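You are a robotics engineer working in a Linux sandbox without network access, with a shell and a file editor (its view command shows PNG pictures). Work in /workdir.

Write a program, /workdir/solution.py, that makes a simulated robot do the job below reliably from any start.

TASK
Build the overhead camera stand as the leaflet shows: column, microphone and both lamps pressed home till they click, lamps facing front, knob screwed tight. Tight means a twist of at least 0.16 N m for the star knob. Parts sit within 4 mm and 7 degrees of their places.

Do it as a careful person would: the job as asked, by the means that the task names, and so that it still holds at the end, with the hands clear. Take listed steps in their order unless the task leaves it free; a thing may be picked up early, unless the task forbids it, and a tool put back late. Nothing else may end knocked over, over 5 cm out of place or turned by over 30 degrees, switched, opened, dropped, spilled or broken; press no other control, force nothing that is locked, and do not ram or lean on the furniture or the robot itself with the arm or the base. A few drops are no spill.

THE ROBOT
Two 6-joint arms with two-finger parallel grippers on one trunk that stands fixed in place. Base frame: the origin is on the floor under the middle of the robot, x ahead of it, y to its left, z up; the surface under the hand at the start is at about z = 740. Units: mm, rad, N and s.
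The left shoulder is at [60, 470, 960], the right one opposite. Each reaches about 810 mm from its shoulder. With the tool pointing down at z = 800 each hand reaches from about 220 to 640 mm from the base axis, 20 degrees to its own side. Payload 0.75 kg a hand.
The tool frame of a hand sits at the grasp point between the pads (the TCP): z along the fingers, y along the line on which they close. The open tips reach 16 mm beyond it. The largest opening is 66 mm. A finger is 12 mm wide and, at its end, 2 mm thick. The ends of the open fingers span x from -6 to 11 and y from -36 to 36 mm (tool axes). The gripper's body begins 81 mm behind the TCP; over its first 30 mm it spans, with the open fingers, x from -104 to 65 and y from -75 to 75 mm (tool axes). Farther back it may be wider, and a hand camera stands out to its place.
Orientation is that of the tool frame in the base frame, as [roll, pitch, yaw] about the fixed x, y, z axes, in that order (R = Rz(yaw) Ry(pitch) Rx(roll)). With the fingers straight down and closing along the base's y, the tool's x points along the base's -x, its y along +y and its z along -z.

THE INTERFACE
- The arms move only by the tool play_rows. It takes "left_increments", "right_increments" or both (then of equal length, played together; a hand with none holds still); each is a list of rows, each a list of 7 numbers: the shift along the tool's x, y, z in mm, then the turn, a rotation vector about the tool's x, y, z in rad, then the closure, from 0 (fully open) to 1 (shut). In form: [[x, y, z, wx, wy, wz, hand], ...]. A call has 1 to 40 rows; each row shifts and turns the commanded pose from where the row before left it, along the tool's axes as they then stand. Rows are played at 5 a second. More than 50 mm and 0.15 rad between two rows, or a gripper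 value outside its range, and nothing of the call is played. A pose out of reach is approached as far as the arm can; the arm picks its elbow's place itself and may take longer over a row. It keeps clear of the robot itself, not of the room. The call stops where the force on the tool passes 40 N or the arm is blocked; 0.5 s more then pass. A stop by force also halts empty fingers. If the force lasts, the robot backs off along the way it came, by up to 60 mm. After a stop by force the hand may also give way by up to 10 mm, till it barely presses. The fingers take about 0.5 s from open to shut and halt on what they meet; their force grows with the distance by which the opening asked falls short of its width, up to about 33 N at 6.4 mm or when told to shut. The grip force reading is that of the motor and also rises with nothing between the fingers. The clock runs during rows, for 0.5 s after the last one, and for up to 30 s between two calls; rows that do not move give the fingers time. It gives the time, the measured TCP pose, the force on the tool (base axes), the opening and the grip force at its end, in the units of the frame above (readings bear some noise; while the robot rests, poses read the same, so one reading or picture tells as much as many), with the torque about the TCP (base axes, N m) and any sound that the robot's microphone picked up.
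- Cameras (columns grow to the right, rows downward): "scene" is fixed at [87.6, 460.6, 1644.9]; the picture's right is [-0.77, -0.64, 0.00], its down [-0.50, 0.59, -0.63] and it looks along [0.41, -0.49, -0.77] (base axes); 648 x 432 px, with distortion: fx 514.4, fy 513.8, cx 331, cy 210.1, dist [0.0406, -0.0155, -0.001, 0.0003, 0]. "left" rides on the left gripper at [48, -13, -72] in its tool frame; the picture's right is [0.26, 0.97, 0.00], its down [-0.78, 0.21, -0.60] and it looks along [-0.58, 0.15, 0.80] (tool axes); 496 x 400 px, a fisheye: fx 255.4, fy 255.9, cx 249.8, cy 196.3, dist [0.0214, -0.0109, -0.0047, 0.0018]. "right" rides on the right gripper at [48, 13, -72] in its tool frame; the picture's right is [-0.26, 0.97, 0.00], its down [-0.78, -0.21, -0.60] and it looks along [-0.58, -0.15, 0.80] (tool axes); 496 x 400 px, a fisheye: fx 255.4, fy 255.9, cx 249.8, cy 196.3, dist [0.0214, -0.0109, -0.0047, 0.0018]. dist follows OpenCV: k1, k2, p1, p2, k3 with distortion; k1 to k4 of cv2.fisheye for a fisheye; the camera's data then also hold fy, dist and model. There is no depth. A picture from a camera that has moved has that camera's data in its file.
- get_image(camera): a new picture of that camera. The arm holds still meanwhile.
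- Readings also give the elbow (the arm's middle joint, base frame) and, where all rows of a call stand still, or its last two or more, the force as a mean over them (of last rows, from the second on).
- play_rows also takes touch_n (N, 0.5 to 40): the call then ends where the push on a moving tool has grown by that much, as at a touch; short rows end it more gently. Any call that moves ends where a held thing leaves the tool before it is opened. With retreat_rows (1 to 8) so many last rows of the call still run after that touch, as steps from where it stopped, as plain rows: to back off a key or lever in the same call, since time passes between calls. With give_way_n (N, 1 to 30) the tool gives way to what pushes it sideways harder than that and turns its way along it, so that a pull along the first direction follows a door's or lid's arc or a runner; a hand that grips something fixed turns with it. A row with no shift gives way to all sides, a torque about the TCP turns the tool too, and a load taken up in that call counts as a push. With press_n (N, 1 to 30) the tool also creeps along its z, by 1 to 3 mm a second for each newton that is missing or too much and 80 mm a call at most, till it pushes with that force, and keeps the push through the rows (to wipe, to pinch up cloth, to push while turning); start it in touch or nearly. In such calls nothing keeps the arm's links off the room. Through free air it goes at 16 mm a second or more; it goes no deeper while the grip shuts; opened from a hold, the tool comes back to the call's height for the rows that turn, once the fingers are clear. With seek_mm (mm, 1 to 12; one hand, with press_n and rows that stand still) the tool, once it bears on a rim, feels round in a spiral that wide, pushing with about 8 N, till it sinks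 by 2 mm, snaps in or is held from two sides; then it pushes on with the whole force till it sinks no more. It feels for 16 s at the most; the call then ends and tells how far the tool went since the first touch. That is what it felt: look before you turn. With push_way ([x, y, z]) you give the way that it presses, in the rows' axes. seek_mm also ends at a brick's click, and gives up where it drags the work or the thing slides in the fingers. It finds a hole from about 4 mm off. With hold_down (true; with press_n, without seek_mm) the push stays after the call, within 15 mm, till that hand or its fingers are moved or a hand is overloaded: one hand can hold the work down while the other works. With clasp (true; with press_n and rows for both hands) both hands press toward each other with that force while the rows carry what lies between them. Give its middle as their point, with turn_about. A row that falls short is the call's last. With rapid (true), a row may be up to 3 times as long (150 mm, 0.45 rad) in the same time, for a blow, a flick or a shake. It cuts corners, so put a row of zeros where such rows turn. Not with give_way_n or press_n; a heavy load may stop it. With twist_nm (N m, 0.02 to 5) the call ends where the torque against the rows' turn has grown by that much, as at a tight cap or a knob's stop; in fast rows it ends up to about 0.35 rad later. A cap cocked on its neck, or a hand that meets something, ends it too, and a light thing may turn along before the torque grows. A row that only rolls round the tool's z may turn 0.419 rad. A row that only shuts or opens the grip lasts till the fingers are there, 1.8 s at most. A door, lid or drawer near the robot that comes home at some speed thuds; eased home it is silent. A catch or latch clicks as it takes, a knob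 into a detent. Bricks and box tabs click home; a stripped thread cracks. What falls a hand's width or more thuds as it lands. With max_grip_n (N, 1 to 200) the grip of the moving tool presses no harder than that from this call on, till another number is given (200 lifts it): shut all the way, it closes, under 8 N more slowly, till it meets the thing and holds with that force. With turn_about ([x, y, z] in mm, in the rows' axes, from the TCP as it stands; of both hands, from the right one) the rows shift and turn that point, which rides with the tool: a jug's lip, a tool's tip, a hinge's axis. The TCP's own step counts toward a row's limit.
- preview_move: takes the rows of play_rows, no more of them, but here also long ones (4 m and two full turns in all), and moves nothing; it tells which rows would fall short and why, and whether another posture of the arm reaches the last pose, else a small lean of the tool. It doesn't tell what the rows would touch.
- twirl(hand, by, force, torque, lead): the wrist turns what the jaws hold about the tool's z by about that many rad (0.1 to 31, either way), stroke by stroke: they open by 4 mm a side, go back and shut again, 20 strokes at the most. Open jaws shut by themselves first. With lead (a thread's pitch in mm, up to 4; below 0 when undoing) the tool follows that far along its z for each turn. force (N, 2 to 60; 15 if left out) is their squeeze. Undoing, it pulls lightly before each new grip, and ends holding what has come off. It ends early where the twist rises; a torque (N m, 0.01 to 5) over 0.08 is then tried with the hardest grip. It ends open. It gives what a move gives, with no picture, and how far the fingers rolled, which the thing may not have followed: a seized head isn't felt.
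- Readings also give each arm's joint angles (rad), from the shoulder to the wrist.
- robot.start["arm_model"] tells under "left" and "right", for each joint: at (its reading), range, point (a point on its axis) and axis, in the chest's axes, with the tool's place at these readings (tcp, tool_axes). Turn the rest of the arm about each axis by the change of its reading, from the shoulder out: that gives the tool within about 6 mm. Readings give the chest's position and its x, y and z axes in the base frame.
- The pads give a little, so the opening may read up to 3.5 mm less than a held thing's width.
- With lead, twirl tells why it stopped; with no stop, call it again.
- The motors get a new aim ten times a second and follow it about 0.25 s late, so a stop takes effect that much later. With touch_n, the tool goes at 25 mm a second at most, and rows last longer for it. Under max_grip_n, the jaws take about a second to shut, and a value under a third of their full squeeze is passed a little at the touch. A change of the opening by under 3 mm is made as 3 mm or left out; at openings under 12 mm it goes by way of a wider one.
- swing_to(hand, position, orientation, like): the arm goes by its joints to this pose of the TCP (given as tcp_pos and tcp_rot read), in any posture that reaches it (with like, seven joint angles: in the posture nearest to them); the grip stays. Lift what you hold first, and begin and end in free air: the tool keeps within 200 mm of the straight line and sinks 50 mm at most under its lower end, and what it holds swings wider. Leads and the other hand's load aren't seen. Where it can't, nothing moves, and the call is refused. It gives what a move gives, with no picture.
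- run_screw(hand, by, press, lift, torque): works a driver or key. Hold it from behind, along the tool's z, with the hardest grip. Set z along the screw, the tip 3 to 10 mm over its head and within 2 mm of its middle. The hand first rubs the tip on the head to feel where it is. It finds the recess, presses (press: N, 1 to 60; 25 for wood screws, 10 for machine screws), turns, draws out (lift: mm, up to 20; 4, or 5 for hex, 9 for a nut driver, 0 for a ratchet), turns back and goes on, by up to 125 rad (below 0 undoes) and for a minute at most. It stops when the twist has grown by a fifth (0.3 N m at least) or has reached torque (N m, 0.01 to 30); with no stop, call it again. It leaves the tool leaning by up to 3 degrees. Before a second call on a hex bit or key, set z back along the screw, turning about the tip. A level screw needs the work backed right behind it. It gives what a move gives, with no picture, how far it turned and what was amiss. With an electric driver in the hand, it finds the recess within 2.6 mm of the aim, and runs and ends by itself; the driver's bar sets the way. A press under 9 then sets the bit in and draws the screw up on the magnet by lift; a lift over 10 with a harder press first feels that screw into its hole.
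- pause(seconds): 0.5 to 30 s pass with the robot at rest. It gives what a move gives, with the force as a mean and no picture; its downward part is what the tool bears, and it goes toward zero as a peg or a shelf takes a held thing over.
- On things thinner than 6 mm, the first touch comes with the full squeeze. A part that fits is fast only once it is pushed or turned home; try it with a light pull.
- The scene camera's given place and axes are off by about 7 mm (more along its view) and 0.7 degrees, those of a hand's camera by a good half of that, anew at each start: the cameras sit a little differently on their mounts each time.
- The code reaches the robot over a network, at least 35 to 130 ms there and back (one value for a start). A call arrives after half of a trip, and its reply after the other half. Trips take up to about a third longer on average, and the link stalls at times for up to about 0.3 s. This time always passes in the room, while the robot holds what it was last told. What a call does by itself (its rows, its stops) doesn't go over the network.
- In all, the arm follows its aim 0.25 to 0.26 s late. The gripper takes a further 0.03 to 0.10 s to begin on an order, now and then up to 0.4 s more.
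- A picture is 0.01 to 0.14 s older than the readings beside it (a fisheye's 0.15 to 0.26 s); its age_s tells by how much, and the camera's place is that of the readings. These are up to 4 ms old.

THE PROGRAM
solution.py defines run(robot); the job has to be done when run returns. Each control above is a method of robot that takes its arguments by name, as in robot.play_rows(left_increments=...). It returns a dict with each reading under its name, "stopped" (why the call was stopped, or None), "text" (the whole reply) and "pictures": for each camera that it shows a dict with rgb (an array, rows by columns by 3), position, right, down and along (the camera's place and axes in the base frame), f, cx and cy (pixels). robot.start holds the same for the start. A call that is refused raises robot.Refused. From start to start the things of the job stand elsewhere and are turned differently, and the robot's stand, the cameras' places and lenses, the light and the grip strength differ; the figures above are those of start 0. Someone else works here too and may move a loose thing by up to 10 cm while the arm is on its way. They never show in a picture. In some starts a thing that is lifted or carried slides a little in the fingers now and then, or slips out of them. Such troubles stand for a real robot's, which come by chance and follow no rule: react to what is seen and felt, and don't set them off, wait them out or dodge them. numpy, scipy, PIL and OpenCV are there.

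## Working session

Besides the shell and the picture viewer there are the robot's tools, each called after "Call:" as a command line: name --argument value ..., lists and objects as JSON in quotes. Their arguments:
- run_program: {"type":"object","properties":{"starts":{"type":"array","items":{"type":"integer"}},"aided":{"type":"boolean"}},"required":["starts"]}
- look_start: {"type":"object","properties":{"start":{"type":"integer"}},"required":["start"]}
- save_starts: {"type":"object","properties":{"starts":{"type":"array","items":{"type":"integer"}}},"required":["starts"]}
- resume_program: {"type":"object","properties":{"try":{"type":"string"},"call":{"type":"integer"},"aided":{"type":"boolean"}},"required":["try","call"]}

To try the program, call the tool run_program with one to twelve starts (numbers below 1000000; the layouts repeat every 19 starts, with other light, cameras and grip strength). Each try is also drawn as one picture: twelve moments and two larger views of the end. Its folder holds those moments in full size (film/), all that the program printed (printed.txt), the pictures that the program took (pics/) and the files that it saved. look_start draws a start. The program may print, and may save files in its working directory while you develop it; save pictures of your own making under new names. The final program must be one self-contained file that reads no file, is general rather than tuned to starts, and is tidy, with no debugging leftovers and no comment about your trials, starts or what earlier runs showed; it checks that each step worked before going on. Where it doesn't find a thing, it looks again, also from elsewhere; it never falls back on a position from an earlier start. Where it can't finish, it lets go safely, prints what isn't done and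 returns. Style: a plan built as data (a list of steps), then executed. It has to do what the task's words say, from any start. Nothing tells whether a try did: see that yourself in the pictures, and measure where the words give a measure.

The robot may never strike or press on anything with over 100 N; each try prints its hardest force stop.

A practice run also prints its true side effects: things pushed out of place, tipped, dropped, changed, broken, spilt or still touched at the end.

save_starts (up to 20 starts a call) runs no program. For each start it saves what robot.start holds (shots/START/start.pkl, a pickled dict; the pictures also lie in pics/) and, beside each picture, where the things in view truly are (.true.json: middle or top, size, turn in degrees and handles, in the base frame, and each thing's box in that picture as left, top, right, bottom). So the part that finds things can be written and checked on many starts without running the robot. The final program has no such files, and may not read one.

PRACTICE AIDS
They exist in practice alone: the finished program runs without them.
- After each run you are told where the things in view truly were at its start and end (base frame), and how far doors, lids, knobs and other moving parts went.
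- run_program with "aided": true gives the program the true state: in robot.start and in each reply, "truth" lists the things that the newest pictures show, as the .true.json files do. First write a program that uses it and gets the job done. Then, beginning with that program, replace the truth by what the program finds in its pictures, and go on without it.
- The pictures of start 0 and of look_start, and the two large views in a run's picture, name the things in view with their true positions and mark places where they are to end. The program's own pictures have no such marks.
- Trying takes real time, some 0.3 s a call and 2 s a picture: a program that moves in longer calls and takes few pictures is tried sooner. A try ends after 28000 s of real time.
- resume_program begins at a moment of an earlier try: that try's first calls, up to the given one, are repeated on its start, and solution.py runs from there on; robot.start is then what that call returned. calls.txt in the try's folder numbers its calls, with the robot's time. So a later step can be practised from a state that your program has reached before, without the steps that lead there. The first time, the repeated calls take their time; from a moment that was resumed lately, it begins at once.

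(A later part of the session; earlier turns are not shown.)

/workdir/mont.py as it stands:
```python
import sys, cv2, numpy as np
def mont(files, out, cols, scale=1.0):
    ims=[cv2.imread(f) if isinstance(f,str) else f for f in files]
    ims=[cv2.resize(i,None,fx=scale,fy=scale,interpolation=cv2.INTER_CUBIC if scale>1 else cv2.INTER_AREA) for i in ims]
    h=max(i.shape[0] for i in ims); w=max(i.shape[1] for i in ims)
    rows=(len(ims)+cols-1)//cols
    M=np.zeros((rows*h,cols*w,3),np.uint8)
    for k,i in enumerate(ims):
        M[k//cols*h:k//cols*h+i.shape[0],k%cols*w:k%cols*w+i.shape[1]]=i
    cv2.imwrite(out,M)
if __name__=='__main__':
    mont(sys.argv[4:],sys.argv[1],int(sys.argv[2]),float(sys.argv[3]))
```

```bash
cd /workdir; ls runs/032_start111/pics/*.png | head -20; F=$(ls runs/032_start111/pics/*_left.png | head -12); python3 mont.py tmp/s111.png 4 0.8 $F
```

```text
runs/032_start111/pics/000_left.png
runs/032_start111/pics/000_right.png
runs/032_start111/pics/000_scene.png
runs/032_start111/pics/006_right.png
runs/032_start111/pics/007_right.png
runs/032_start111/pics/010_right.png
runs/032_start111/pics/012_right.png
runs/032_start111/pics/015_right.png
runs/032_start111/pics/019_left.png
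runs/032_start111/pics/020_left.png
runs/032_start111/pics/023_left.png
runs/032_start111/pics/025_left.png
runs/032_start111/pics/028_left.png
runs/032_start111/pics/030_left.png
runs/032_start111/pics/034_right.png
runs/032_start111/pics/037_right.png
runs/032_start111/pics/039_right.png
runs/032_start111/pics/042_right.png
runs/032_start111/pics/046_left.png
runs/032_start111/pics/048_left.png
```

View /workdir/tmp/s111.png

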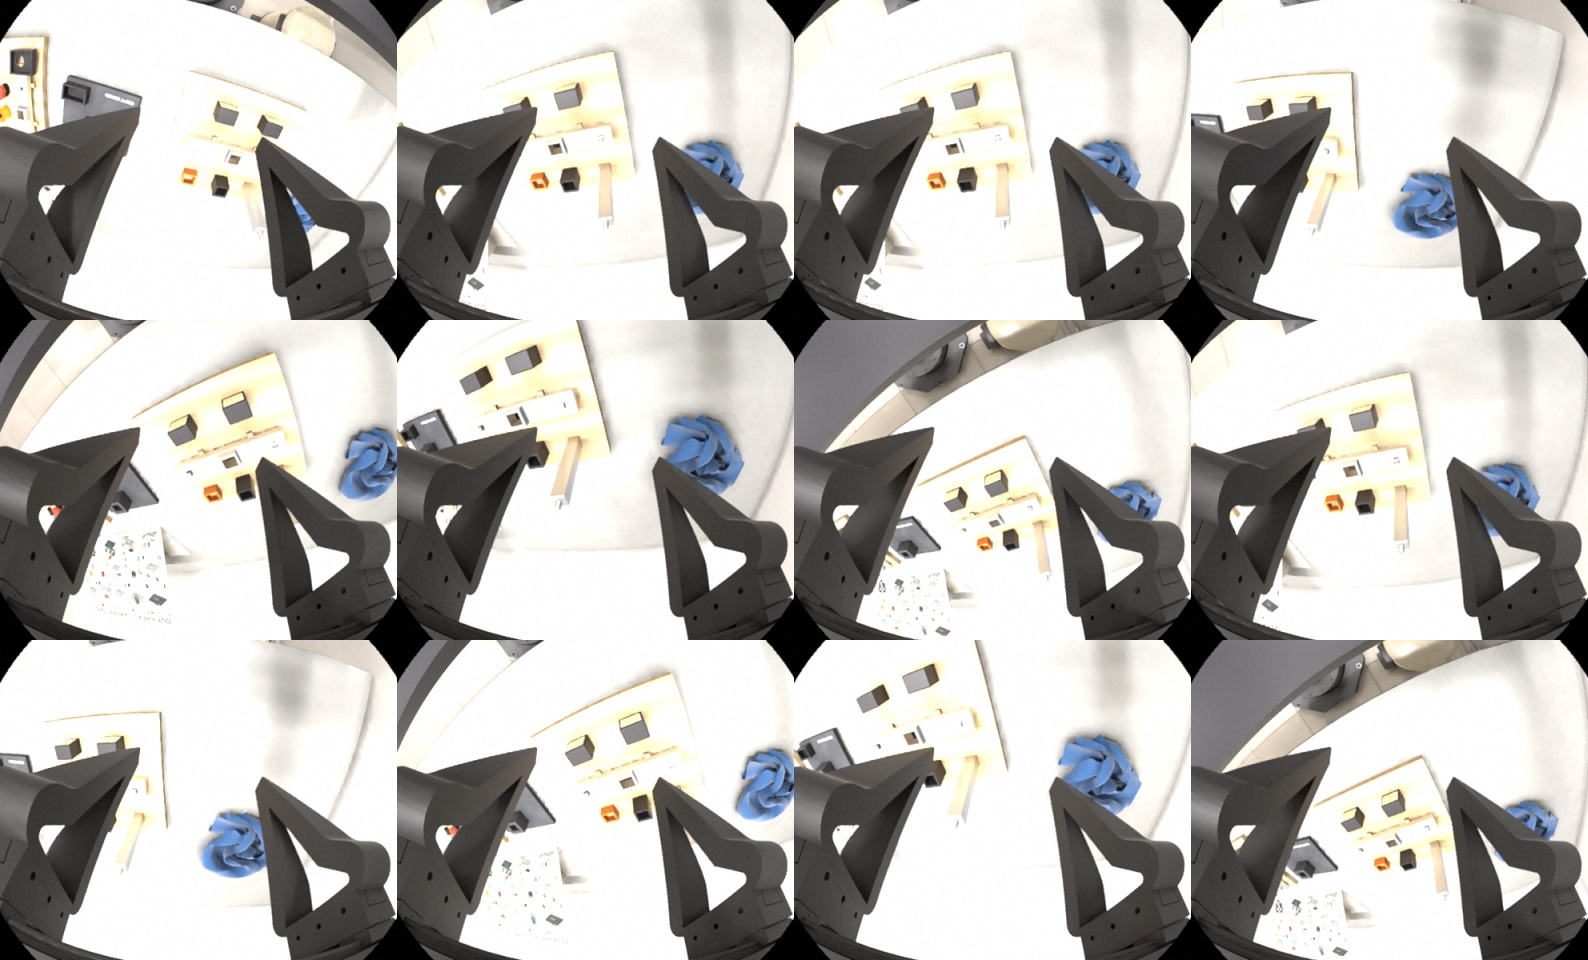

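View /workdir/runs/032_start113/film.png

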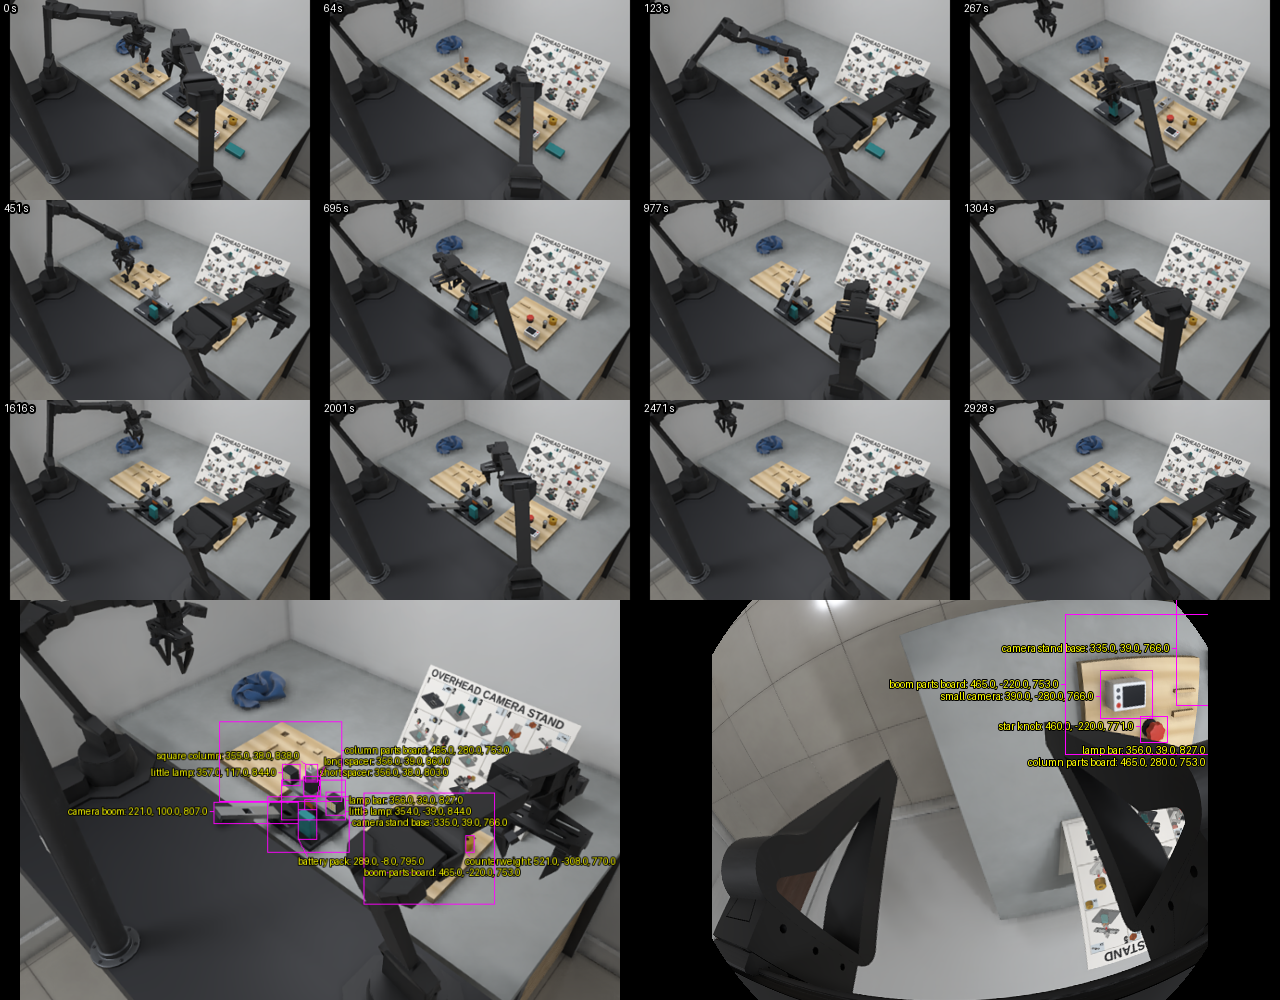

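```bash
cd /workdir; wc -l src/*.py; cat src/d_view.py
```

```text
    97 src/a_geom.py
   216 src/b_shape.py
   222 src/c_arm.py
   302 src/d_view.py
    31 src/e1.py
    23 src/e2.py
   177 src/e_parts.py
   290 src/f_world.py
   253 src/g_plan.py
   331 src/h_job.py
   458 src/i_job.py
   195 src/x_dev.py
    12 src/y_state.py
    35 src/z_exp.py
  2642 total
# ---------------------------------------------------------------- pictures
GREYS = ('metal', 'white')


class View:
    """One picture of a hand's camera, its fisheye lens, and the camera's pose as far as it is known."""

    def __init__(self, picture):
        self.rgb = np.asarray(picture['rgb'])
        self.height, self.width = self.rgb.shape[:2]
        self.focal = np.array([picture['f'], picture['fy']], float)
        self.centre = np.array([picture['cx'], picture['cy']], float)
        self.dist = np.array(picture['dist'], float)
        axes = np.array([picture[k] for k in ('right', 'down', 'along')], float).T
        self.T = pose(picture['position'], Rotation.from_matrix(axes).as_matrix())
        self.smooth = cv2.GaussianBlur(self.rgb.astype(np.float32), (0, 0), 0.7)
        self.free = np.zeros((self.height, self.width), np.uint8)
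        self.free[3:-3, 3:-3] = 1
        v, u = np.indices(self.free.shape)
        self.free[np.hypot(u - self.centre[0], v - self.centre[1]) > 1.03 * self.focal[0]] = 0

    def stretch(self, angle):
        k, s = self.dist, angle * angle
        return 1 + s * (k[0] + s * (k[1] + s * (k[2] + s * k[3])))

    def pixels(self, points):
        """Pixels of points in the outer frame."""
        x = (np.asarray(points, float) - self.T[:3, 3]) @ self.T[:3, :3]
        r = np.maximum(np.hypot(x[..., 0], x[..., 1]), 1e-9)
        angle = np.minimum(np.arctan2(r, x[..., 2]), 1.6)
        return x[..., :2] * (angle * self.stretch(angle) / r)[..., None] * self.focal + self.centre

    def rays(self, pixels):
        xy = (np.asarray(pixels, float).reshape(-1, 2) - self.centre) / self.focal
        angle = r = np.maximum(np.linalg.norm(xy, axis=1), 1e-9)
        for _ in range(4):
            angle = r / self.stretch(angle)
        return np.c_[xy * (np.sin(angle) / r)[:, None], np.cos(angle)] @ self.T[:3, :3].T

    def on_level(self, pixels, z):
        d = self.rays(pixels)
        return self.T[:3, 3] + d * ((z - self.T[2, 3]) / np.minimum(d[:, 2], -1e-3))[:, None]

    def at(self, image, uv):
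        """An image's values at these pixels, zero outside."""
        u, v = np.rint(uv[..., 0]).astype(int), np.rint(uv[..., 1]).astype(int)
        inside = (u >= 0) & (u < self.width) & (v >= 0) & (v < self.height)
        values = image[np.clip(v, 0, self.height - 1), np.clip(u, 0, self.width - 1)]
        return values * (inside if values.ndim == inside.ndim else inside[..., None])

    def sort_colours(self, cast=None):
        """Rate each pixel for each paint, against the table's grey. Gives the camera's colour cast."""
        log = np.log(self.smooth + 2)
        uv = np.mgrid[0:self.width:6, 0:self.height:6].reshape(2, -1).T
        spots = self.at(log, uv[(self.at(self.free, uv) > 0) & (self.rays(uv)[:, 2] < -0.25)])
        spots = spots if len(spots) > 50 else log[self.free > 0]
        spots = spots[spots[:, 1] > np.percentile(spots[:, 1], 88) - 0.42]
        if cast is None:
            tint = spots - spots[:, 1:2]
            cast = np.median(tint[tint[:, 2] > np.percentile(tint[:, 2], 45)], axis=0)
        log -= np.float32(cast + np.median(spots[:, 1]))
        a, b, light = log[..., 0] - log[..., 1], log[..., 2] - log[..., 1], log[..., 1]
        hue, vivid = np.degrees(np.arctan2(-b, a)), np.hypot(a, b)
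        warm = ramp(0.5 * a - 0.85 * b, 0.10, 0.17)
        grey = ramp(vivid, 0.3, 0.2) * (1 - warm)
        paints = dict(wood=warm * ramp(vivid, 0.62, 0.48) * ramp(hue, 30, 42) * ramp(light, -0.9, -0.6),
                      yellow=ramp(vivid, 0.42, 0.6) * ramp(np.abs(hue - 78), 19, 13),
                      orange=ramp(vivid, 0.34, 0.5) * ramp(np.abs(hue - 44), 19, 13),
                      red=ramp(vivid, 0.25, 0.45) * ramp(np.abs(hue - 6), 24, 15),
                      teal=ramp(-a, 0.12, 0.3) * ramp(np.abs(b), 0.32, 0.2),
                      dark=ramp(light, -0.25, -0.5) * ramp(vivid, 0.55, 0.4),
                      metal=np.maximum(grey, 0.35 * ramp(vivid, 0.4, 0.3)) * ramp(light, -0.95, -0.6),
                      white=np.maximum(grey, 0.35 * ramp(vivid, 0.4, 0.3)) * ramp(light, -0.7, -0.35),
                      light=ramp(light, -0.75, -0.4))
        tones = np.clip(np.dstack([400 * a, 400 * b, 200 * light]) + 128, 0, 255)
        odd = unlike_table(tones[::3, ::3], (paints['white'] * self.free)[::3, ::3] > 0.8, paints['wood'][::3, ::3])
        paints['odd'] = cv2.resize(odd, (self.width, self.height))
        self.paints = {name: (255 * rating).astype(np.uint8) for name, rating in paints.items()}
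        return cast

    def silhouette(self):
        """A copy that shows only the wood, without the gaps that the parts leave in it."""
        view = copy(self)
        wood = cv2.morphologyEx(self.paints['wood'] * self.free, cv2.MORPH_OPEN, disc(5))
        wood = cv2.morphologyEx(wood, cv2.MORPH_CLOSE, disc(45))
        view.smooth = cv2.GaussianBlur(np.dstack([wood] * 3).astype(np.float32), (0, 0), 1.2)
        view.paints = dict(self.paints, wood=wood)
        return view

    def border(self, solid, T):
        """The outline, in pixels, of the box round a solid."""
        corners = carry(T, list(product(*zip(solid.lo, solid.hi))))
        if (carry(inv(self.T), corners)[:, 2] < 3).any():
            return None
        share = np.linspace(0, 1, 5)[:, None]
        points = np.vstack([a + share * (b - a) for a, b in rim(corners, self.T)])
        return np.rint(self.pixels(points)).astype(np.int32)

    def unexplained(self, paint, bodies):
        """The pixels of a paint that stand out and belong to none of these bodies."""
        rating = self.paints[paint].copy()
        if paint in GREYS:
            rating = cv2.multiply(rating, self.paints['odd'], scale=1 / 255)
        alike = GREYS if paint in GREYS else (paint,)
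        for shape, T in bodies:
            for solid in shape.solids:
                border = self.border(solid, T) if solid.paint in alike else None
                if border is not None:
                    cv2.fillPoly(rating, [border], 0)
                    cv2.polylines(rating, [border], True, 0, 3)
        return rating

    def colours(self, shape, T, others):
        """How well the picture's colours bear out a shape, from 0 to 1."""
        uv = self.pixels(carry(T, shape.corners))
        lo, hi = uv.min(0), uv.max(0)
        lo, hi = np.maximum(lo - 0.15 * (hi - lo), 0), np.minimum(hi + 0.15 * (hi - lo), self.free.shape[::-1])
        uv = np.mgrid[lo[0]:hi[0]:28j, lo[1]:hi[1]:28j].reshape(2, -1).T
        uv = uv[self.at(self.free, uv) > 0]
        eye, rays = self.T[:3, 3], self.rays(uv)
        depth = shape.hit(carry(inv(T), eye), rays @ T[:3, :3])
        inside = np.isfinite(depth.min(0))
        shown = inside & ~self.hidden(eye + rays * np.minimum(depth.min(0), 1e4)[:, None], others)
        agree, count = 0.0, 0.0
        for i, solid in enumerate(shape.solids):
            if solid.paint:
                own = uv[shown & (depth.argmin(0) == i)]
                agree, count = agree + self.at(self.paints[solid.paint], own).sum() / 255, count + len(own)
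        paint = shape.solids[0].paint
        spill = 0 if paint in GREYS else self.at(self.unexplained(paint, others), uv[~inside]).sum() / 255
        return float(agree / max(count, 1)), float(spill / max(count, 1))

    def contrast(self, face, inner, outer, bodies):
        """By how much, as a logarithm, a square round the middle of a face is lighter than the darker part of a
        frame round it; nan where the face doesn't show. The face's z points outward, the frame has two half widths."""
        square = np.array([(x, y, 0) for x, y in product(np.linspace(-1, 1, 5), repeat=2)])
        points = carry(face, np.vstack([square * inner, square[np.abs(square).max(1) == 1] * (*outer, 0)]))
        uv, sight = self.pixels(points), self.T[:3, 3] - face[:3, 3]
        shown = (self.at(self.free, uv) > 0) & ~self.hidden(points, bodies)
        light = np.where(shown, np.log(self.at(self.smooth, uv)[:, :2].mean(1) + 2), np.nan)
        if unit(sight) @ face[:3, 2] < max(0.18, norm(sight) / 850) or min(shown[:25].mean(), shown[25:].mean()) < 0.5:
            return np.nan
        return float(np.nanmean(light[:25]) - np.nanpercentile(light[25:], 30))

    def hidden(self, points, bodies, slack=1.2):
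        """Which points lie behind one of the bodies, given as (shape, pose)."""
        eye = self.T[:3, 3]
        rays = points - eye
        reach = 1 - slack / np.linalg.norm(rays, axis=1)
        out = np.zeros(len(points), bool)
        for shape, T in bodies:
            if shape.solids and len(points):
                out |= shape.hit(carry(inv(T), eye), rays @ T[:3, :3]).min(0) < reach
        return out

    def in_line(self, shape, T, bodies):
        """Those of the bodies that may stand between the camera and a shape."""
        def cone(shape, T):
            sight = carry(T, shape.bounds.mean(0)) - self.T[:3, 3]
            return unit(sight), np.arcsin(shape.size / 2 / norm(sight)) if norm(sight) > shape.size / 2 else np.pi
        if not shape.solids:
            return []
        sight, width = cone(shape, T)
        return [body for body in bodies for other, extra in [cone(*body)]
                if np.arccos(np.clip(sight @ other, -1, 1)) < width + extra]

    def marks(self, shape, T, others=(), spacing=3.5):
        """The points of a shape's lines that this picture shows."""
        rows = shape.outline(carry(inv(T), self.T[:3, 3]))
        index = np.nonzero(rows[:, 9] > 0)[0]
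        rows = rows[index]
        X = carry(T, rows[:, :3])
        uv = self.pixels(X)
        step = self.pixels(X + 0.5 * rows[:, 3:6] @ T[:3, :3].T) - uv
        pitch = 2 * np.linalg.norm(step, axis=1) * shape.pitch
        stride = np.clip(np.rint(spacing / np.maximum(pitch, 0.1)), 1, 8).astype(int)
        keep = index % stride == 0
        keep[keep] = ~self.hidden(carry(T, rows[keep, 6:9]), [(shape, T)])
        whole = (rows[keep, 9] * stride[keep]).sum()
        keep &= self.at(self.free, uv) > 0
        keep[keep] = ~self.hidden(X[keep], others)
        X, uv, normal = X[keep], uv[keep], unit(step[keep])[:, ::-1] * [-1, 1]
        pull = np.stack([((self.pixels(X + 0.01 * e) - uv) * normal).sum(1) * 100 for e in np.eye(3)], 1)
        return SimpleNamespace(uv=uv, normal=normal, weight=rows[keep, 9], line=rows[keep, 10].astype(int),
                               share=(rows[keep, 9] * stride[keep]).sum() / max(whole, 1e-6),
                               scale=np.linalg.norm(pull, axis=1), pull=np.c_[pull, np.cross(X - T[:3, 3], pull)])

    def edges(self, marks, reach):
        """Offsets along each mark's normal, and how strong an edge lies at each."""
        d = np.arange(-reach - 1, reach + 1.01, 0.5)
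        spots = (marks.uv[:, None] + d[None, :, None] * marks.normal[:, None]).astype(np.float32)
        along = (marks.normal[:, None, ::-1] * [1, -1]).astype(np.float32)
        colour = sum(cv2.remap(self.smooth, spots + s * along, None, cv2.INTER_LINEAR,
                               borderMode=cv2.BORDER_REPLICATE) for s in (-1.2, 0, 1.2)) / 3
        slope = (colour[:, 2:] - colour[:, :-2]) / np.sqrt(colour[:, 1:-1].mean(2, keepdims=True) + 12)
        total, count = slope.copy(), np.ones(len(slope))
        same = (marks.line[1:] == marks.line[:-1]) & (np.linalg.norm(np.diff(marks.uv, axis=0), axis=1) < 9)
        total[1:] += slope[:-1] * same[:, None, None]
        total[:-1] += slope[1:] * same[:, None, None]
        count[1:] += same
        count[:-1] += same
        slope = total / count[:, None, None]
        grey = slope.mean(2, keepdims=True)
        strength = np.sqrt(grey[..., 0] ** 2 + 2.0 * ((slope - grey) ** 2).mean(2))
        strength *= self.at(self.free, spots[:, 1:-1])
        a, b, c = strength[:, :-2], strength[:, 1:-1], strength[:, 2:]
        peak = (b > a) & (b >= c) & (a > 0) & (c > 0)
        return d[2:-2] + peak * 0.25 * (a - c) / np.minimum(a - 2 * b + c, -1e-6), peak * b

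    def match(self, marks, width):
        """For each mark the offset of the likeliest edge, and how clear that edge is (0 to 1)."""
        d, strength = self.edges(marks, np.ceil(2.2 * width + 1))
        clear = clearness(strength)
        best = np.argmax(clear * strength ** 0.3 * np.exp(-0.5 * (d / width) ** 2), axis=1)
        rows = np.arange(len(d))
        return d[rows, best], clear[rows, best]

    def scan(self, marks, cover, rng):
        """Of the nudges that a covariance allows, the one that lays most marks on edges."""
        width = np.sqrt(((marks.pull @ cover) * marks.pull).sum(1)).mean()
        reach = np.ceil(min(3 * width + 3, 45))
        clear = clearness(self.edges(marks, reach)[1], 0.45).astype(np.float32)
        stiff = np.linalg.inv(cover)
        mean, rows = np.zeros(6), np.arange(len(clear))
        for blur in np.geomspace(max(1.0, width / 3), 0.8, 3):
            near = cv2.dilate(clear, np.ones((1, 2 * int(blur) + 1), np.uint8))
            near = cv2.blur(cv2.dilate(near, np.ones((1, 3), np.uint8)), (2 * int(blur) + 3, 1))
            near[:, [0, -1]] = near.mean(1, keepdims=True)
            tries = mean + rng.standard_normal((500, 6)) @ np.linalg.cholesky(cover).T
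            tries[0] = mean
            at = np.clip(np.rint(2 * (tries @ marks.pull.T + reach)).astype(int), 0, near.shape[1] - 1)
            score = near[rows, at] @ marks.weight / marks.weight.sum() - 0.004 * ((tries @ stiff) * tries).sum(1)
            best = tries[np.argsort(-score)[:20]]
            mean, cover = best[0], np.cov(best.T) + 0.02 * cover
        return mean

    def align(self, shape, start, cover, others=(), guess=None, seed=0):
        """Fit a shape to the picture's edges, from a pose known to within a covariance."""
        rng, stiff = np.random.default_rng(seed), np.linalg.inv(cover)
        T, search = start, cover
        if guess is not None:
            near = spread(3 + shape.size / 60, 50, 30, min(12, 900 / shape.size))
            T, search = guess, np.linalg.inv(stiff + np.diag(near ** -2.0))
        others = self.in_line(shape, T, others)
        for width in (0, 0, 1.8, 1.2, 1.0):
            marks = self.marks(shape, T, others)
            if len(marks.uv) < 8:
                return None
            if not width:
                if np.sqrt(((marks.pull @ search) * marks.pull).sum(1)).mean() > 1.2:
                    T, search = nudged(T, self.scan(marks, search, rng)), search / 9
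                continue
            grain = 0.55 + 0.16 * marks.scale
            offset, clear = self.match(marks, width * np.median(grain) / 0.8)
            trust = marks.weight * clear / grain ** 2 / (1 + 0.25 * np.bincount(marks.line)[marks.line])
            step, drift = np.zeros(6), gap(T, start)
            for _ in range(4):
                miss = (offset - marks.pull @ step) / grain
                weighted = marks.pull.T * trust / (1 + (miss / width) ** 2) ** 2
                knowledge = 2 * weighted @ marks.pull
                step = np.linalg.solve(knowledge + stiff, 2 * weighted @ offset - stiff @ drift)
            T = nudged(T, step)
        hit = clear * np.exp(-0.5 * ((offset - marks.pull @ step) / grain) ** 2)
        drift = gap(T, start)
        edges = float(hit @ marks.weight / marks.weight.sum())
        agree, spill = self.colours(shape, T, others) if shape.solids else (1.0, 0.0)
        return SimpleNamespace(T=T, knowledge=knowledge, edges=edges, agree=agree, spill=spill,
                               score=edges * agree, share=marks.share, count=float(marks.weight.sum()),
                               surprise=float(np.sqrt(drift @ stiff @ drift)))


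def ramp(x, zero, one):
    return np.clip((np.float32(x) - zero) / (one - zero), 0, 1)


def unlike_table(tones, pale, wood):
    """How much each pixel stands out from the table's top round it, by more than a shadow; on a board, all do."""
    pale = cv2.erode(np.float32(pale), disc(3))[..., None] + np.float32(1e-4)
    table = cv2.blur(tones * pale, (31, 31)) / cv2.blur(pale, (31, 31))[..., None]
    table = cv2.medianBlur(np.uint8(np.where(pale > 0.5, tones, table)), 31)
    boards = cv2.erode(cv2.morphologyEx(cv2.medianBlur(wood, 3), cv2.MORPH_CLOSE, disc(21), borderValue=0), disc(3))
    change = tones - table
    return np.max([ramp(np.abs(change[..., :2]).max(2), 10, 24), ramp(change[..., 2], 8, 24),
                   ramp(-change[..., 2], 30, 70), boards], axis=0)


def disc(size):
    return cv2.getStructuringElement(cv2.MORPH_ELLIPSE, (size, size))


def rim(points, camera):
    """The pairs of points between which the outline of their hull runs, seen from a camera."""
    x = carry(inv(camera), points)
    flat_view = (x[:, :2] / np.maximum(x[:, 2:], 2)).astype(np.float32)
    hull = points[cv2.convexHull(flat_view, returnPoints=False)[:, 0]]
    return list(zip(hull, np.roll(hull, -1, axis=0)))


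def clearness(strength, faint=0.2):
    return strength ** 2 / (strength ** 2 + faint ** 2)
```

```bash
cd /workdir; cat src/f_world.py
```

```text
# ---------------------------------------------------------------- what is known of the bench
class Thing:
    """A part or a board. Its pose is kept relative to what carries it: a hand, a part, or nothing.
    A part that is built in has a home on its carrier, and some play there. A part whose outline is the
    same from front and back is told once its looks have shown which is which; it is tumbled while it may be
    lying on any end. Its origin is where it was picked up, its witness the arm that saw it last."""

    def __init__(self, name, kind=None):
        self.name, self.kind = name, kind or name
        self.shape = SHAPES[self.kind]
        self.parent, self.local, self.pivot = None, None, np.zeros(3)
        self.home, self.play, self.place = None, None, np.array([450.0, 0, TABLE])
        self.told, self.tumbled, self.origin, self.witness = False, False, None, None

    @property
    def known(self):
        return self.local is not None and (not isinstance(self.parent, Thing) or self.parent.known)

    @property
    def seated(self):
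        return self.home is not None

    @property
    def root(self):
        return self.parent.root if isinstance(self.parent, Thing) else self

    @property
    def T(self):
        return self.local if self.parent is None else self.parent.T @ self.local

    @property
    def middle(self):
        return carry(self.T, self.shape.bounds.mean(0))


class Belief:
    """A Kalman filter over the arms' joint errors, the cameras' mounts and the things' poses."""

    def __init__(self, arms, things):
        self.arms, self.things = arms, things
        keys = [*arms, *[(arm, 'mount') for arm in arms], *things]
        self.slot = {key: slice(6 * i, 6 * i + 6) for i, key in enumerate(keys)}
        self.P = np.eye(6 * len(keys))
        self.corner, self.leaflet = np.array([190.0, -680.0]), np.array([np.inf, -np.inf])
        for arm in arms:
            self.forget(arm, np.full(6, 0.035))
            self.forget((arm, 'mount'), spread(4.5, 4.5, 0.35, 0.35))

    def forget(self, key, sigma):
        i = self.slot[key]
        self.P[i, :], self.P[:, i] = 0, 0
        self.doubt(key, sigma)

    def doubt(self, key, sigma, pivot=None):
        """Add to the uncertainty; a pivot is the point of a thing about which it may have turned."""
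        M = np.diag(sigma) if pivot is None else lever(-key.local[:3, :3] @ pivot) * sigma
        self.P[self.slot[key], self.slot[key]] += M @ M.T

    def doubt_waists(self, sigma):
        """Doubt whether the arms agree: both may be turned about their waists, each with what it has seen."""
        way = np.zeros(len(self.P))
        for arm in self.arms:
            way[self.slot[arm].start] = 1
        for t in self.things:
            if t.known and t.witness and not t.parent:
                way[self.slot[t]] = np.r_[np.cross(EZ, t.T[:3, 3] - t.witness.shoulder), EZ]
        self.P += np.outer(way, way) * (sigma / norm(self.arms[0].shoulder - self.arms[1].shoulder)) ** 2

    def put(self, thing, T, sigma, parent=None):
        thing.parent, thing.local = parent, T if parent is None else inv(parent.T) @ T
        self.forget(thing, sigma)

    def bodies(self, *without):
        return [(t.shape, t.T) for t in self.things if t.known and t not in without]

    def aim(self, view):
        view.T = view.arm.chain(view.q + view.arm.offset)[0] @ view.arm.mount

    def effect(self, view, thing, origin):
        """How errors in the state show as a nudge of a thing (or the fingers) in front of a camera."""
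        A = np.zeros((6, len(self.P)))
        tool, J = view.arm.chain(view.q + view.arm.offset)[:2]
        A[:, self.slot[view.arm, 'mount']] = -lever(origin - view.T[:3, 3]) @ np.kron(np.eye(2), tool[:3, :3])
        while isinstance(thing, Thing):
            axes = np.eye(3) if thing.parent is None else thing.parent.T[:3, :3]
            A[:, self.slot[thing]] = lever(origin - thing.T[:3, 3]) @ np.kron(np.eye(2), axes)
            thing = thing.parent
        if thing is not view.arm:
            A[:, self.slot[view.arm]] = -lever(origin - tool[:3, 3]) @ J
        return A

    def cover(self, view, thing):
        A = self.effect(view, thing, thing.T[:3, 3])
        return A @ self.P @ A.T

    def learn(self, view, thing, fit):
        """Take in a fit of a thing, or of an arm's own fingers."""
        seen = inv(view.T) @ fit.T
        A = self.effect(view, thing, fit.T[:3, 3])
        cover = A @ self.P @ A.T
        gain = self.P @ A.T @ np.linalg.inv(cover)
        for _ in range(2):
            change = gain @ gap(view.T @ seen, thing.T)
            for arm in self.arms:
                arm.offset = arm.offset + change[self.slot[arm]]
                arm.mount = nudged(arm.mount, change[self.slot[arm, 'mount']])
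            for t in self.things:
                if t.local is not None:
                    t.local = nudged(t.local, change[self.slot[t]])
            self.aim(view)
        self.P -= gain @ (cover - np.linalg.inv(np.linalg.inv(cover) + fit.knowledge)) @ gain.T
        self.P = (self.P + self.P.T) / 2

    def snapshot(self):
        return (self.P.copy(), [(a.offset, a.mount) for a in self.arms],
                [(t.parent, t.local, t.told) for t in self.things])

    def restore(self, snapshot):
        self.P = snapshot[0].copy()
        for arm, state in zip(self.arms, snapshot[1]):
            arm.offset, arm.mount = state
        for t, state in zip(self.things, snapshot[2]):
            t.parent, t.local, t.told = state

    def fit(self, view, thing, guess=None):
        """The best fit of a thing in a picture; the less is known, the more tries it gets."""
        self.aim(view)
        cover, others, best = self.cover(view, thing), self.bodies(thing), None
        doubt = np.sqrt(np.trace(cover[:3, :3]))
        for seed in range(1 + int(min(doubt / 4, 7 if thing.kind in GROUND else 2))):
            fit = view.align(thing.shape, thing.T, cover, others, best.T if best and seed % 2 else guess, seed)
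            if fit and (fit.share > 0.2 or fit.count > 40):
                fit.doubt = doubt
                best = max(best or fit, fit, key=lambda f: f.score / (1 + f.spill))
            if best and (best.edges > 0.85 or best.score < 0.15):
                break
        return best

    def see(self, view, thing, guess=None, least=0.3, share=0.0):
        """Fit a thing in a picture and learn from the fit if it is good: the wider the doubt, the better."""
        fit = self.fit(view, thing, guess)
        if fit is not None:
            sharp = fit.edges > 0.7 and fit.agree > least / 2
            fair = fit.score > least and fit.edges > 0.4 + 0.2 * ramp(fit.doubt, 4, 10) * (guess is None)
            fit.good = fit.surprise < 6 and (sharp or fair) and (fit.doubt < 12 or fit.share > share)
            if fit.good:
                self.learn(view, thing, fit)
                thing.root.witness = view.arm
                if thing.kind in SIDED:
                    self.tell_sides(view, thing, fit)
        return fit

    def tell_sides(self, view, thing, fit):
        """Turn a thing round where its looks say so: a lamp by its light panel, the camera by its colours."""
        others, ways = view.in_line(thing.shape, thing.T, self.bodies(thing)), (fit.T, fit.T @ HALF_TURN)
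        ratings = colours = [view.colours(thing.shape, T, others)[0] for T in ways]
        if thing.kind == 'lamp':
            panels = np.array([view.contrast(T @ LAMP_FRONT, 10, (16.3, 16.3), others) for T in ways])
            near = norm(thing.middle - view.T[:3, 3]) < 250
            ratings = 1.0 * (panels > 0.5) - near * (panels < 0.15)
        if ratings[1] > ratings[0] + 0.08:
            thing.local, fit.score = thing.local @ HALF_TURN, fit.edges * colours[1]
        thing.told = thing.told or abs(ratings[1] - ratings[0]) > 0.08

    def floor(self, points):
        """The height of the table, board or base plate under each point."""
        z = np.full(len(points), TABLE)
        for t in self.things:
            if t.kind in GROUND and t.known:
                plate = t.shape.solids[0]
                z[(np.abs(carry(inv(t.T), points)[:, :2]) < plate.half[:2]).all(1)] = TABLE + plate.hi[2]
        return z

    def telling(self, view, paint, others):
        """The pixels of a paint that nothing known explains and that lie before the table."""
        x, y, _ = view.on_level(np.mgrid[0:view.height:4, 0:view.width:4][::-1].reshape(2, -1).T, TABLE).T
        table = (x > self.corner[0] - 10) & (y > self.corner[1] - 60)
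        if paint in GREYS:
            table &= (x < self.leaflet[0] + 40) | (y > self.leaflet[1])
        table = cv2.resize(np.uint8(table.reshape(len(view.free[::4]), -1)), (view.width, view.height))
        return view.unexplained(paint, others) * table

    def guesses(self, thing, views, centre, radius, mistakes, lying, count):
        """Poses near a place, but not at some others, at which the pictures have a thing's colours."""
        cell, size = 4.0, thing.shape.size
        axes = [np.arange(max(c - radius, lo) - size / 2, min(c + radius, hi) + size / 2, cell)
                for c, lo, hi in zip(centre, self.corner, (780, 680))]
        grid = np.stack([*np.meshgrid(*axes, indexing='ij'), np.zeros([len(a) for a in axes])], -1)
        allowed = (grid[..., :2] > self.corner).all(-1)
        for place in mistakes:
            allowed &= np.linalg.norm(grid[..., :2] - place[:2], axis=-1) > 30
        level = thing.kind in GROUND
        grid[..., 2] = TABLE if level else self.floor(grid.reshape(-1, 3)).reshape(grid.shape[:2])
        core, pad = thing.shape.core(90 if level else 40), int(size / 2 / cell) + 2
        riders = [t for t in self.things if t.root is thing and t is not thing]
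        extra = [(carry(inv(thing.T) @ t.T, point), paint) for t in riders for point, paint in t.shape.core(20)]
        core += [(point, paint) for point, paint in extra if paint not in GREYS and norm(point[:2]) < size / 2]
        others = self.bodies(thing, *riders)
        for view in views:
            self.aim(view)
        ratings = {paint: [self.telling(view, paint, others) for view in views] for paint in {p for _, p in core}}
        layers = {}

        def layer(paint, height):
            if (paint, height) not in layers:
                total, seen = 0.02 * 255 * 0.3, 0.02
                for view, rating in zip(views, ratings[paint]):
                    uv = view.pixels(grid + height * EZ).astype(np.float32)
                    free = cv2.remap(view.free, uv, None, cv2.INTER_NEAREST)
                    total, seen = total + cv2.remap(rating, uv, None, cv2.INTER_LINEAR) * free, seen + free
                layers[paint, height] = np.pad(np.float32(total / seen / 255), pad)
            return layers[paint, height]

        found, fold = [], HABITS[thing.kind][0]
        for number, stance in enumerate(stances(thing.kind)):
            if lying != (number > 0):
                continue
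            period = 360 if number else 360 / fold if fold else 1
            for yaw in np.arange(0, period, 20 if size < 100 else 5):
                T = flat(0, 0, 0, yaw) @ stance
                score = np.zeros(grid.shape[:2], np.float32)
                for point, paint in core:
                    x, y, z = carry(T, point)
                    i, j = pad + round(x / cell), pad + round(y / cell)
                    score += layer(paint, 7 * int(z / 7) + 3)[i:i + score.shape[0], j:j + score.shape[1]]
                score = cv2.GaussianBlur(score, (0, 0), 0.8) * allowed / len(core)
                for _ in range(3):
                    i, j = np.unravel_index(score.argmax(), score.shape)
                    found.append((score[i, j], number, yaw, period, shifted(T, grid[i, j])))
                    score[max(i - 7, 0):i + 8, max(j - 7, 0):j + 8] = 0
        kept = []
        for score, number, yaw, period, T in sorted(found, key=lambda f: -f[0]):
            if score < 0.25 or len(kept) == count:
                break
            near = [(n, y, apart(T, other)[0]) for n, y, other in kept if apart(T, other)[0] < 40]
            slight = min(25, 2500 / size)
            alike = any(n == number and abs(wrap(yaw - y, period)) < slight and d < 25 for n, y, d in near)
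            if len(near) < 0.7 * count and not alike:
                kept.append((number, yaw, T))
        return [T for _, _, T in kept]

    def weigh(self, thing, views, guess, parent, sigma):
        """Take a thing to be near a guessed pose, or in a place on its parent, and rate that by the pictures.
        Gives the rating and the number of marks that it rests on."""
        if parent is None:
            level = thing.kind in GROUND
            tilt = 0.1 if level else 1.5 if tilt_of(guess) < 1 else 6
            sigma = spread(25, 0.3 if level else 8, tilt, min(25, 1500 / thing.shape.size))
            thing.told = False
        self.put(thing, guess, sigma, parent)
        for view in views:
            self.aim(view)
        shown = [(v.marks(thing.shape, guess, self.bodies(thing)), v) for v in views]
        shown = sorted([(m.weight.sum() * m.share, v) for m, v in shown if m.share > 0.25], key=lambda s: -s[0])
        total, count, shares = 0.0, 1e-6, 0.0
        for i, (_, view) in enumerate(shown[:3]):
            fit = self.see(view, thing, None if i or parent else guess, least=0.15)
            if fit is not None:
                total += fit.count * fit.score / (1 + fit.spill)
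                count, shares = count + fit.count, shares + fit.share
                if total / count < 0.2:
                    break
        return total / count * min(1.0, 0.55 + 0.55 * shares), count

    def choose(self, thing, views, guesses, least, parent=None, sigma=None):
        """Settle on the best of some guesses, if the pictures bear it out. Gives its rating, or else 0."""
        before = after = self.snapshot()
        best = rating = 0.0
        for guess in guesses:
            score, count = self.weigh(thing, views, guess, parent, sigma)
            score -= 0.03 * (tilt_of(guess) > 10)
            evidence = (score - 0.25) * (1 if parent else count)
            if score > least and evidence > 1.04 * best:
                best, rating, after = evidence, score, self.snapshot()
            self.restore(before)
            if rating > 0.68 and tilt_of(guess) < 10:
                break
        self.restore(after)
        return rating

    def find(self, thing, views, centre, radius, mistakes=()):
        """Search the pictures for a thing, where it stood before and near a place. Gives the find's rating."""
        former = [T for T in (thing.T if thing.known else None, thing.origin) if T is not None]
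        guesses = [T for T in former if all(norm((T[:3, 3] - place)[:2]) > 30 for place in mistakes)]
        for way in ((False, 7), (True, 10 + 3 * len(HABITS[thing.kind][1]))):
            guesses += self.guesses(thing, views, centre, radius, mistakes, *way)
        thing.tumbled = thing.kind == 'lamp'
        return self.choose(thing, views, guesses, 0.33)
```

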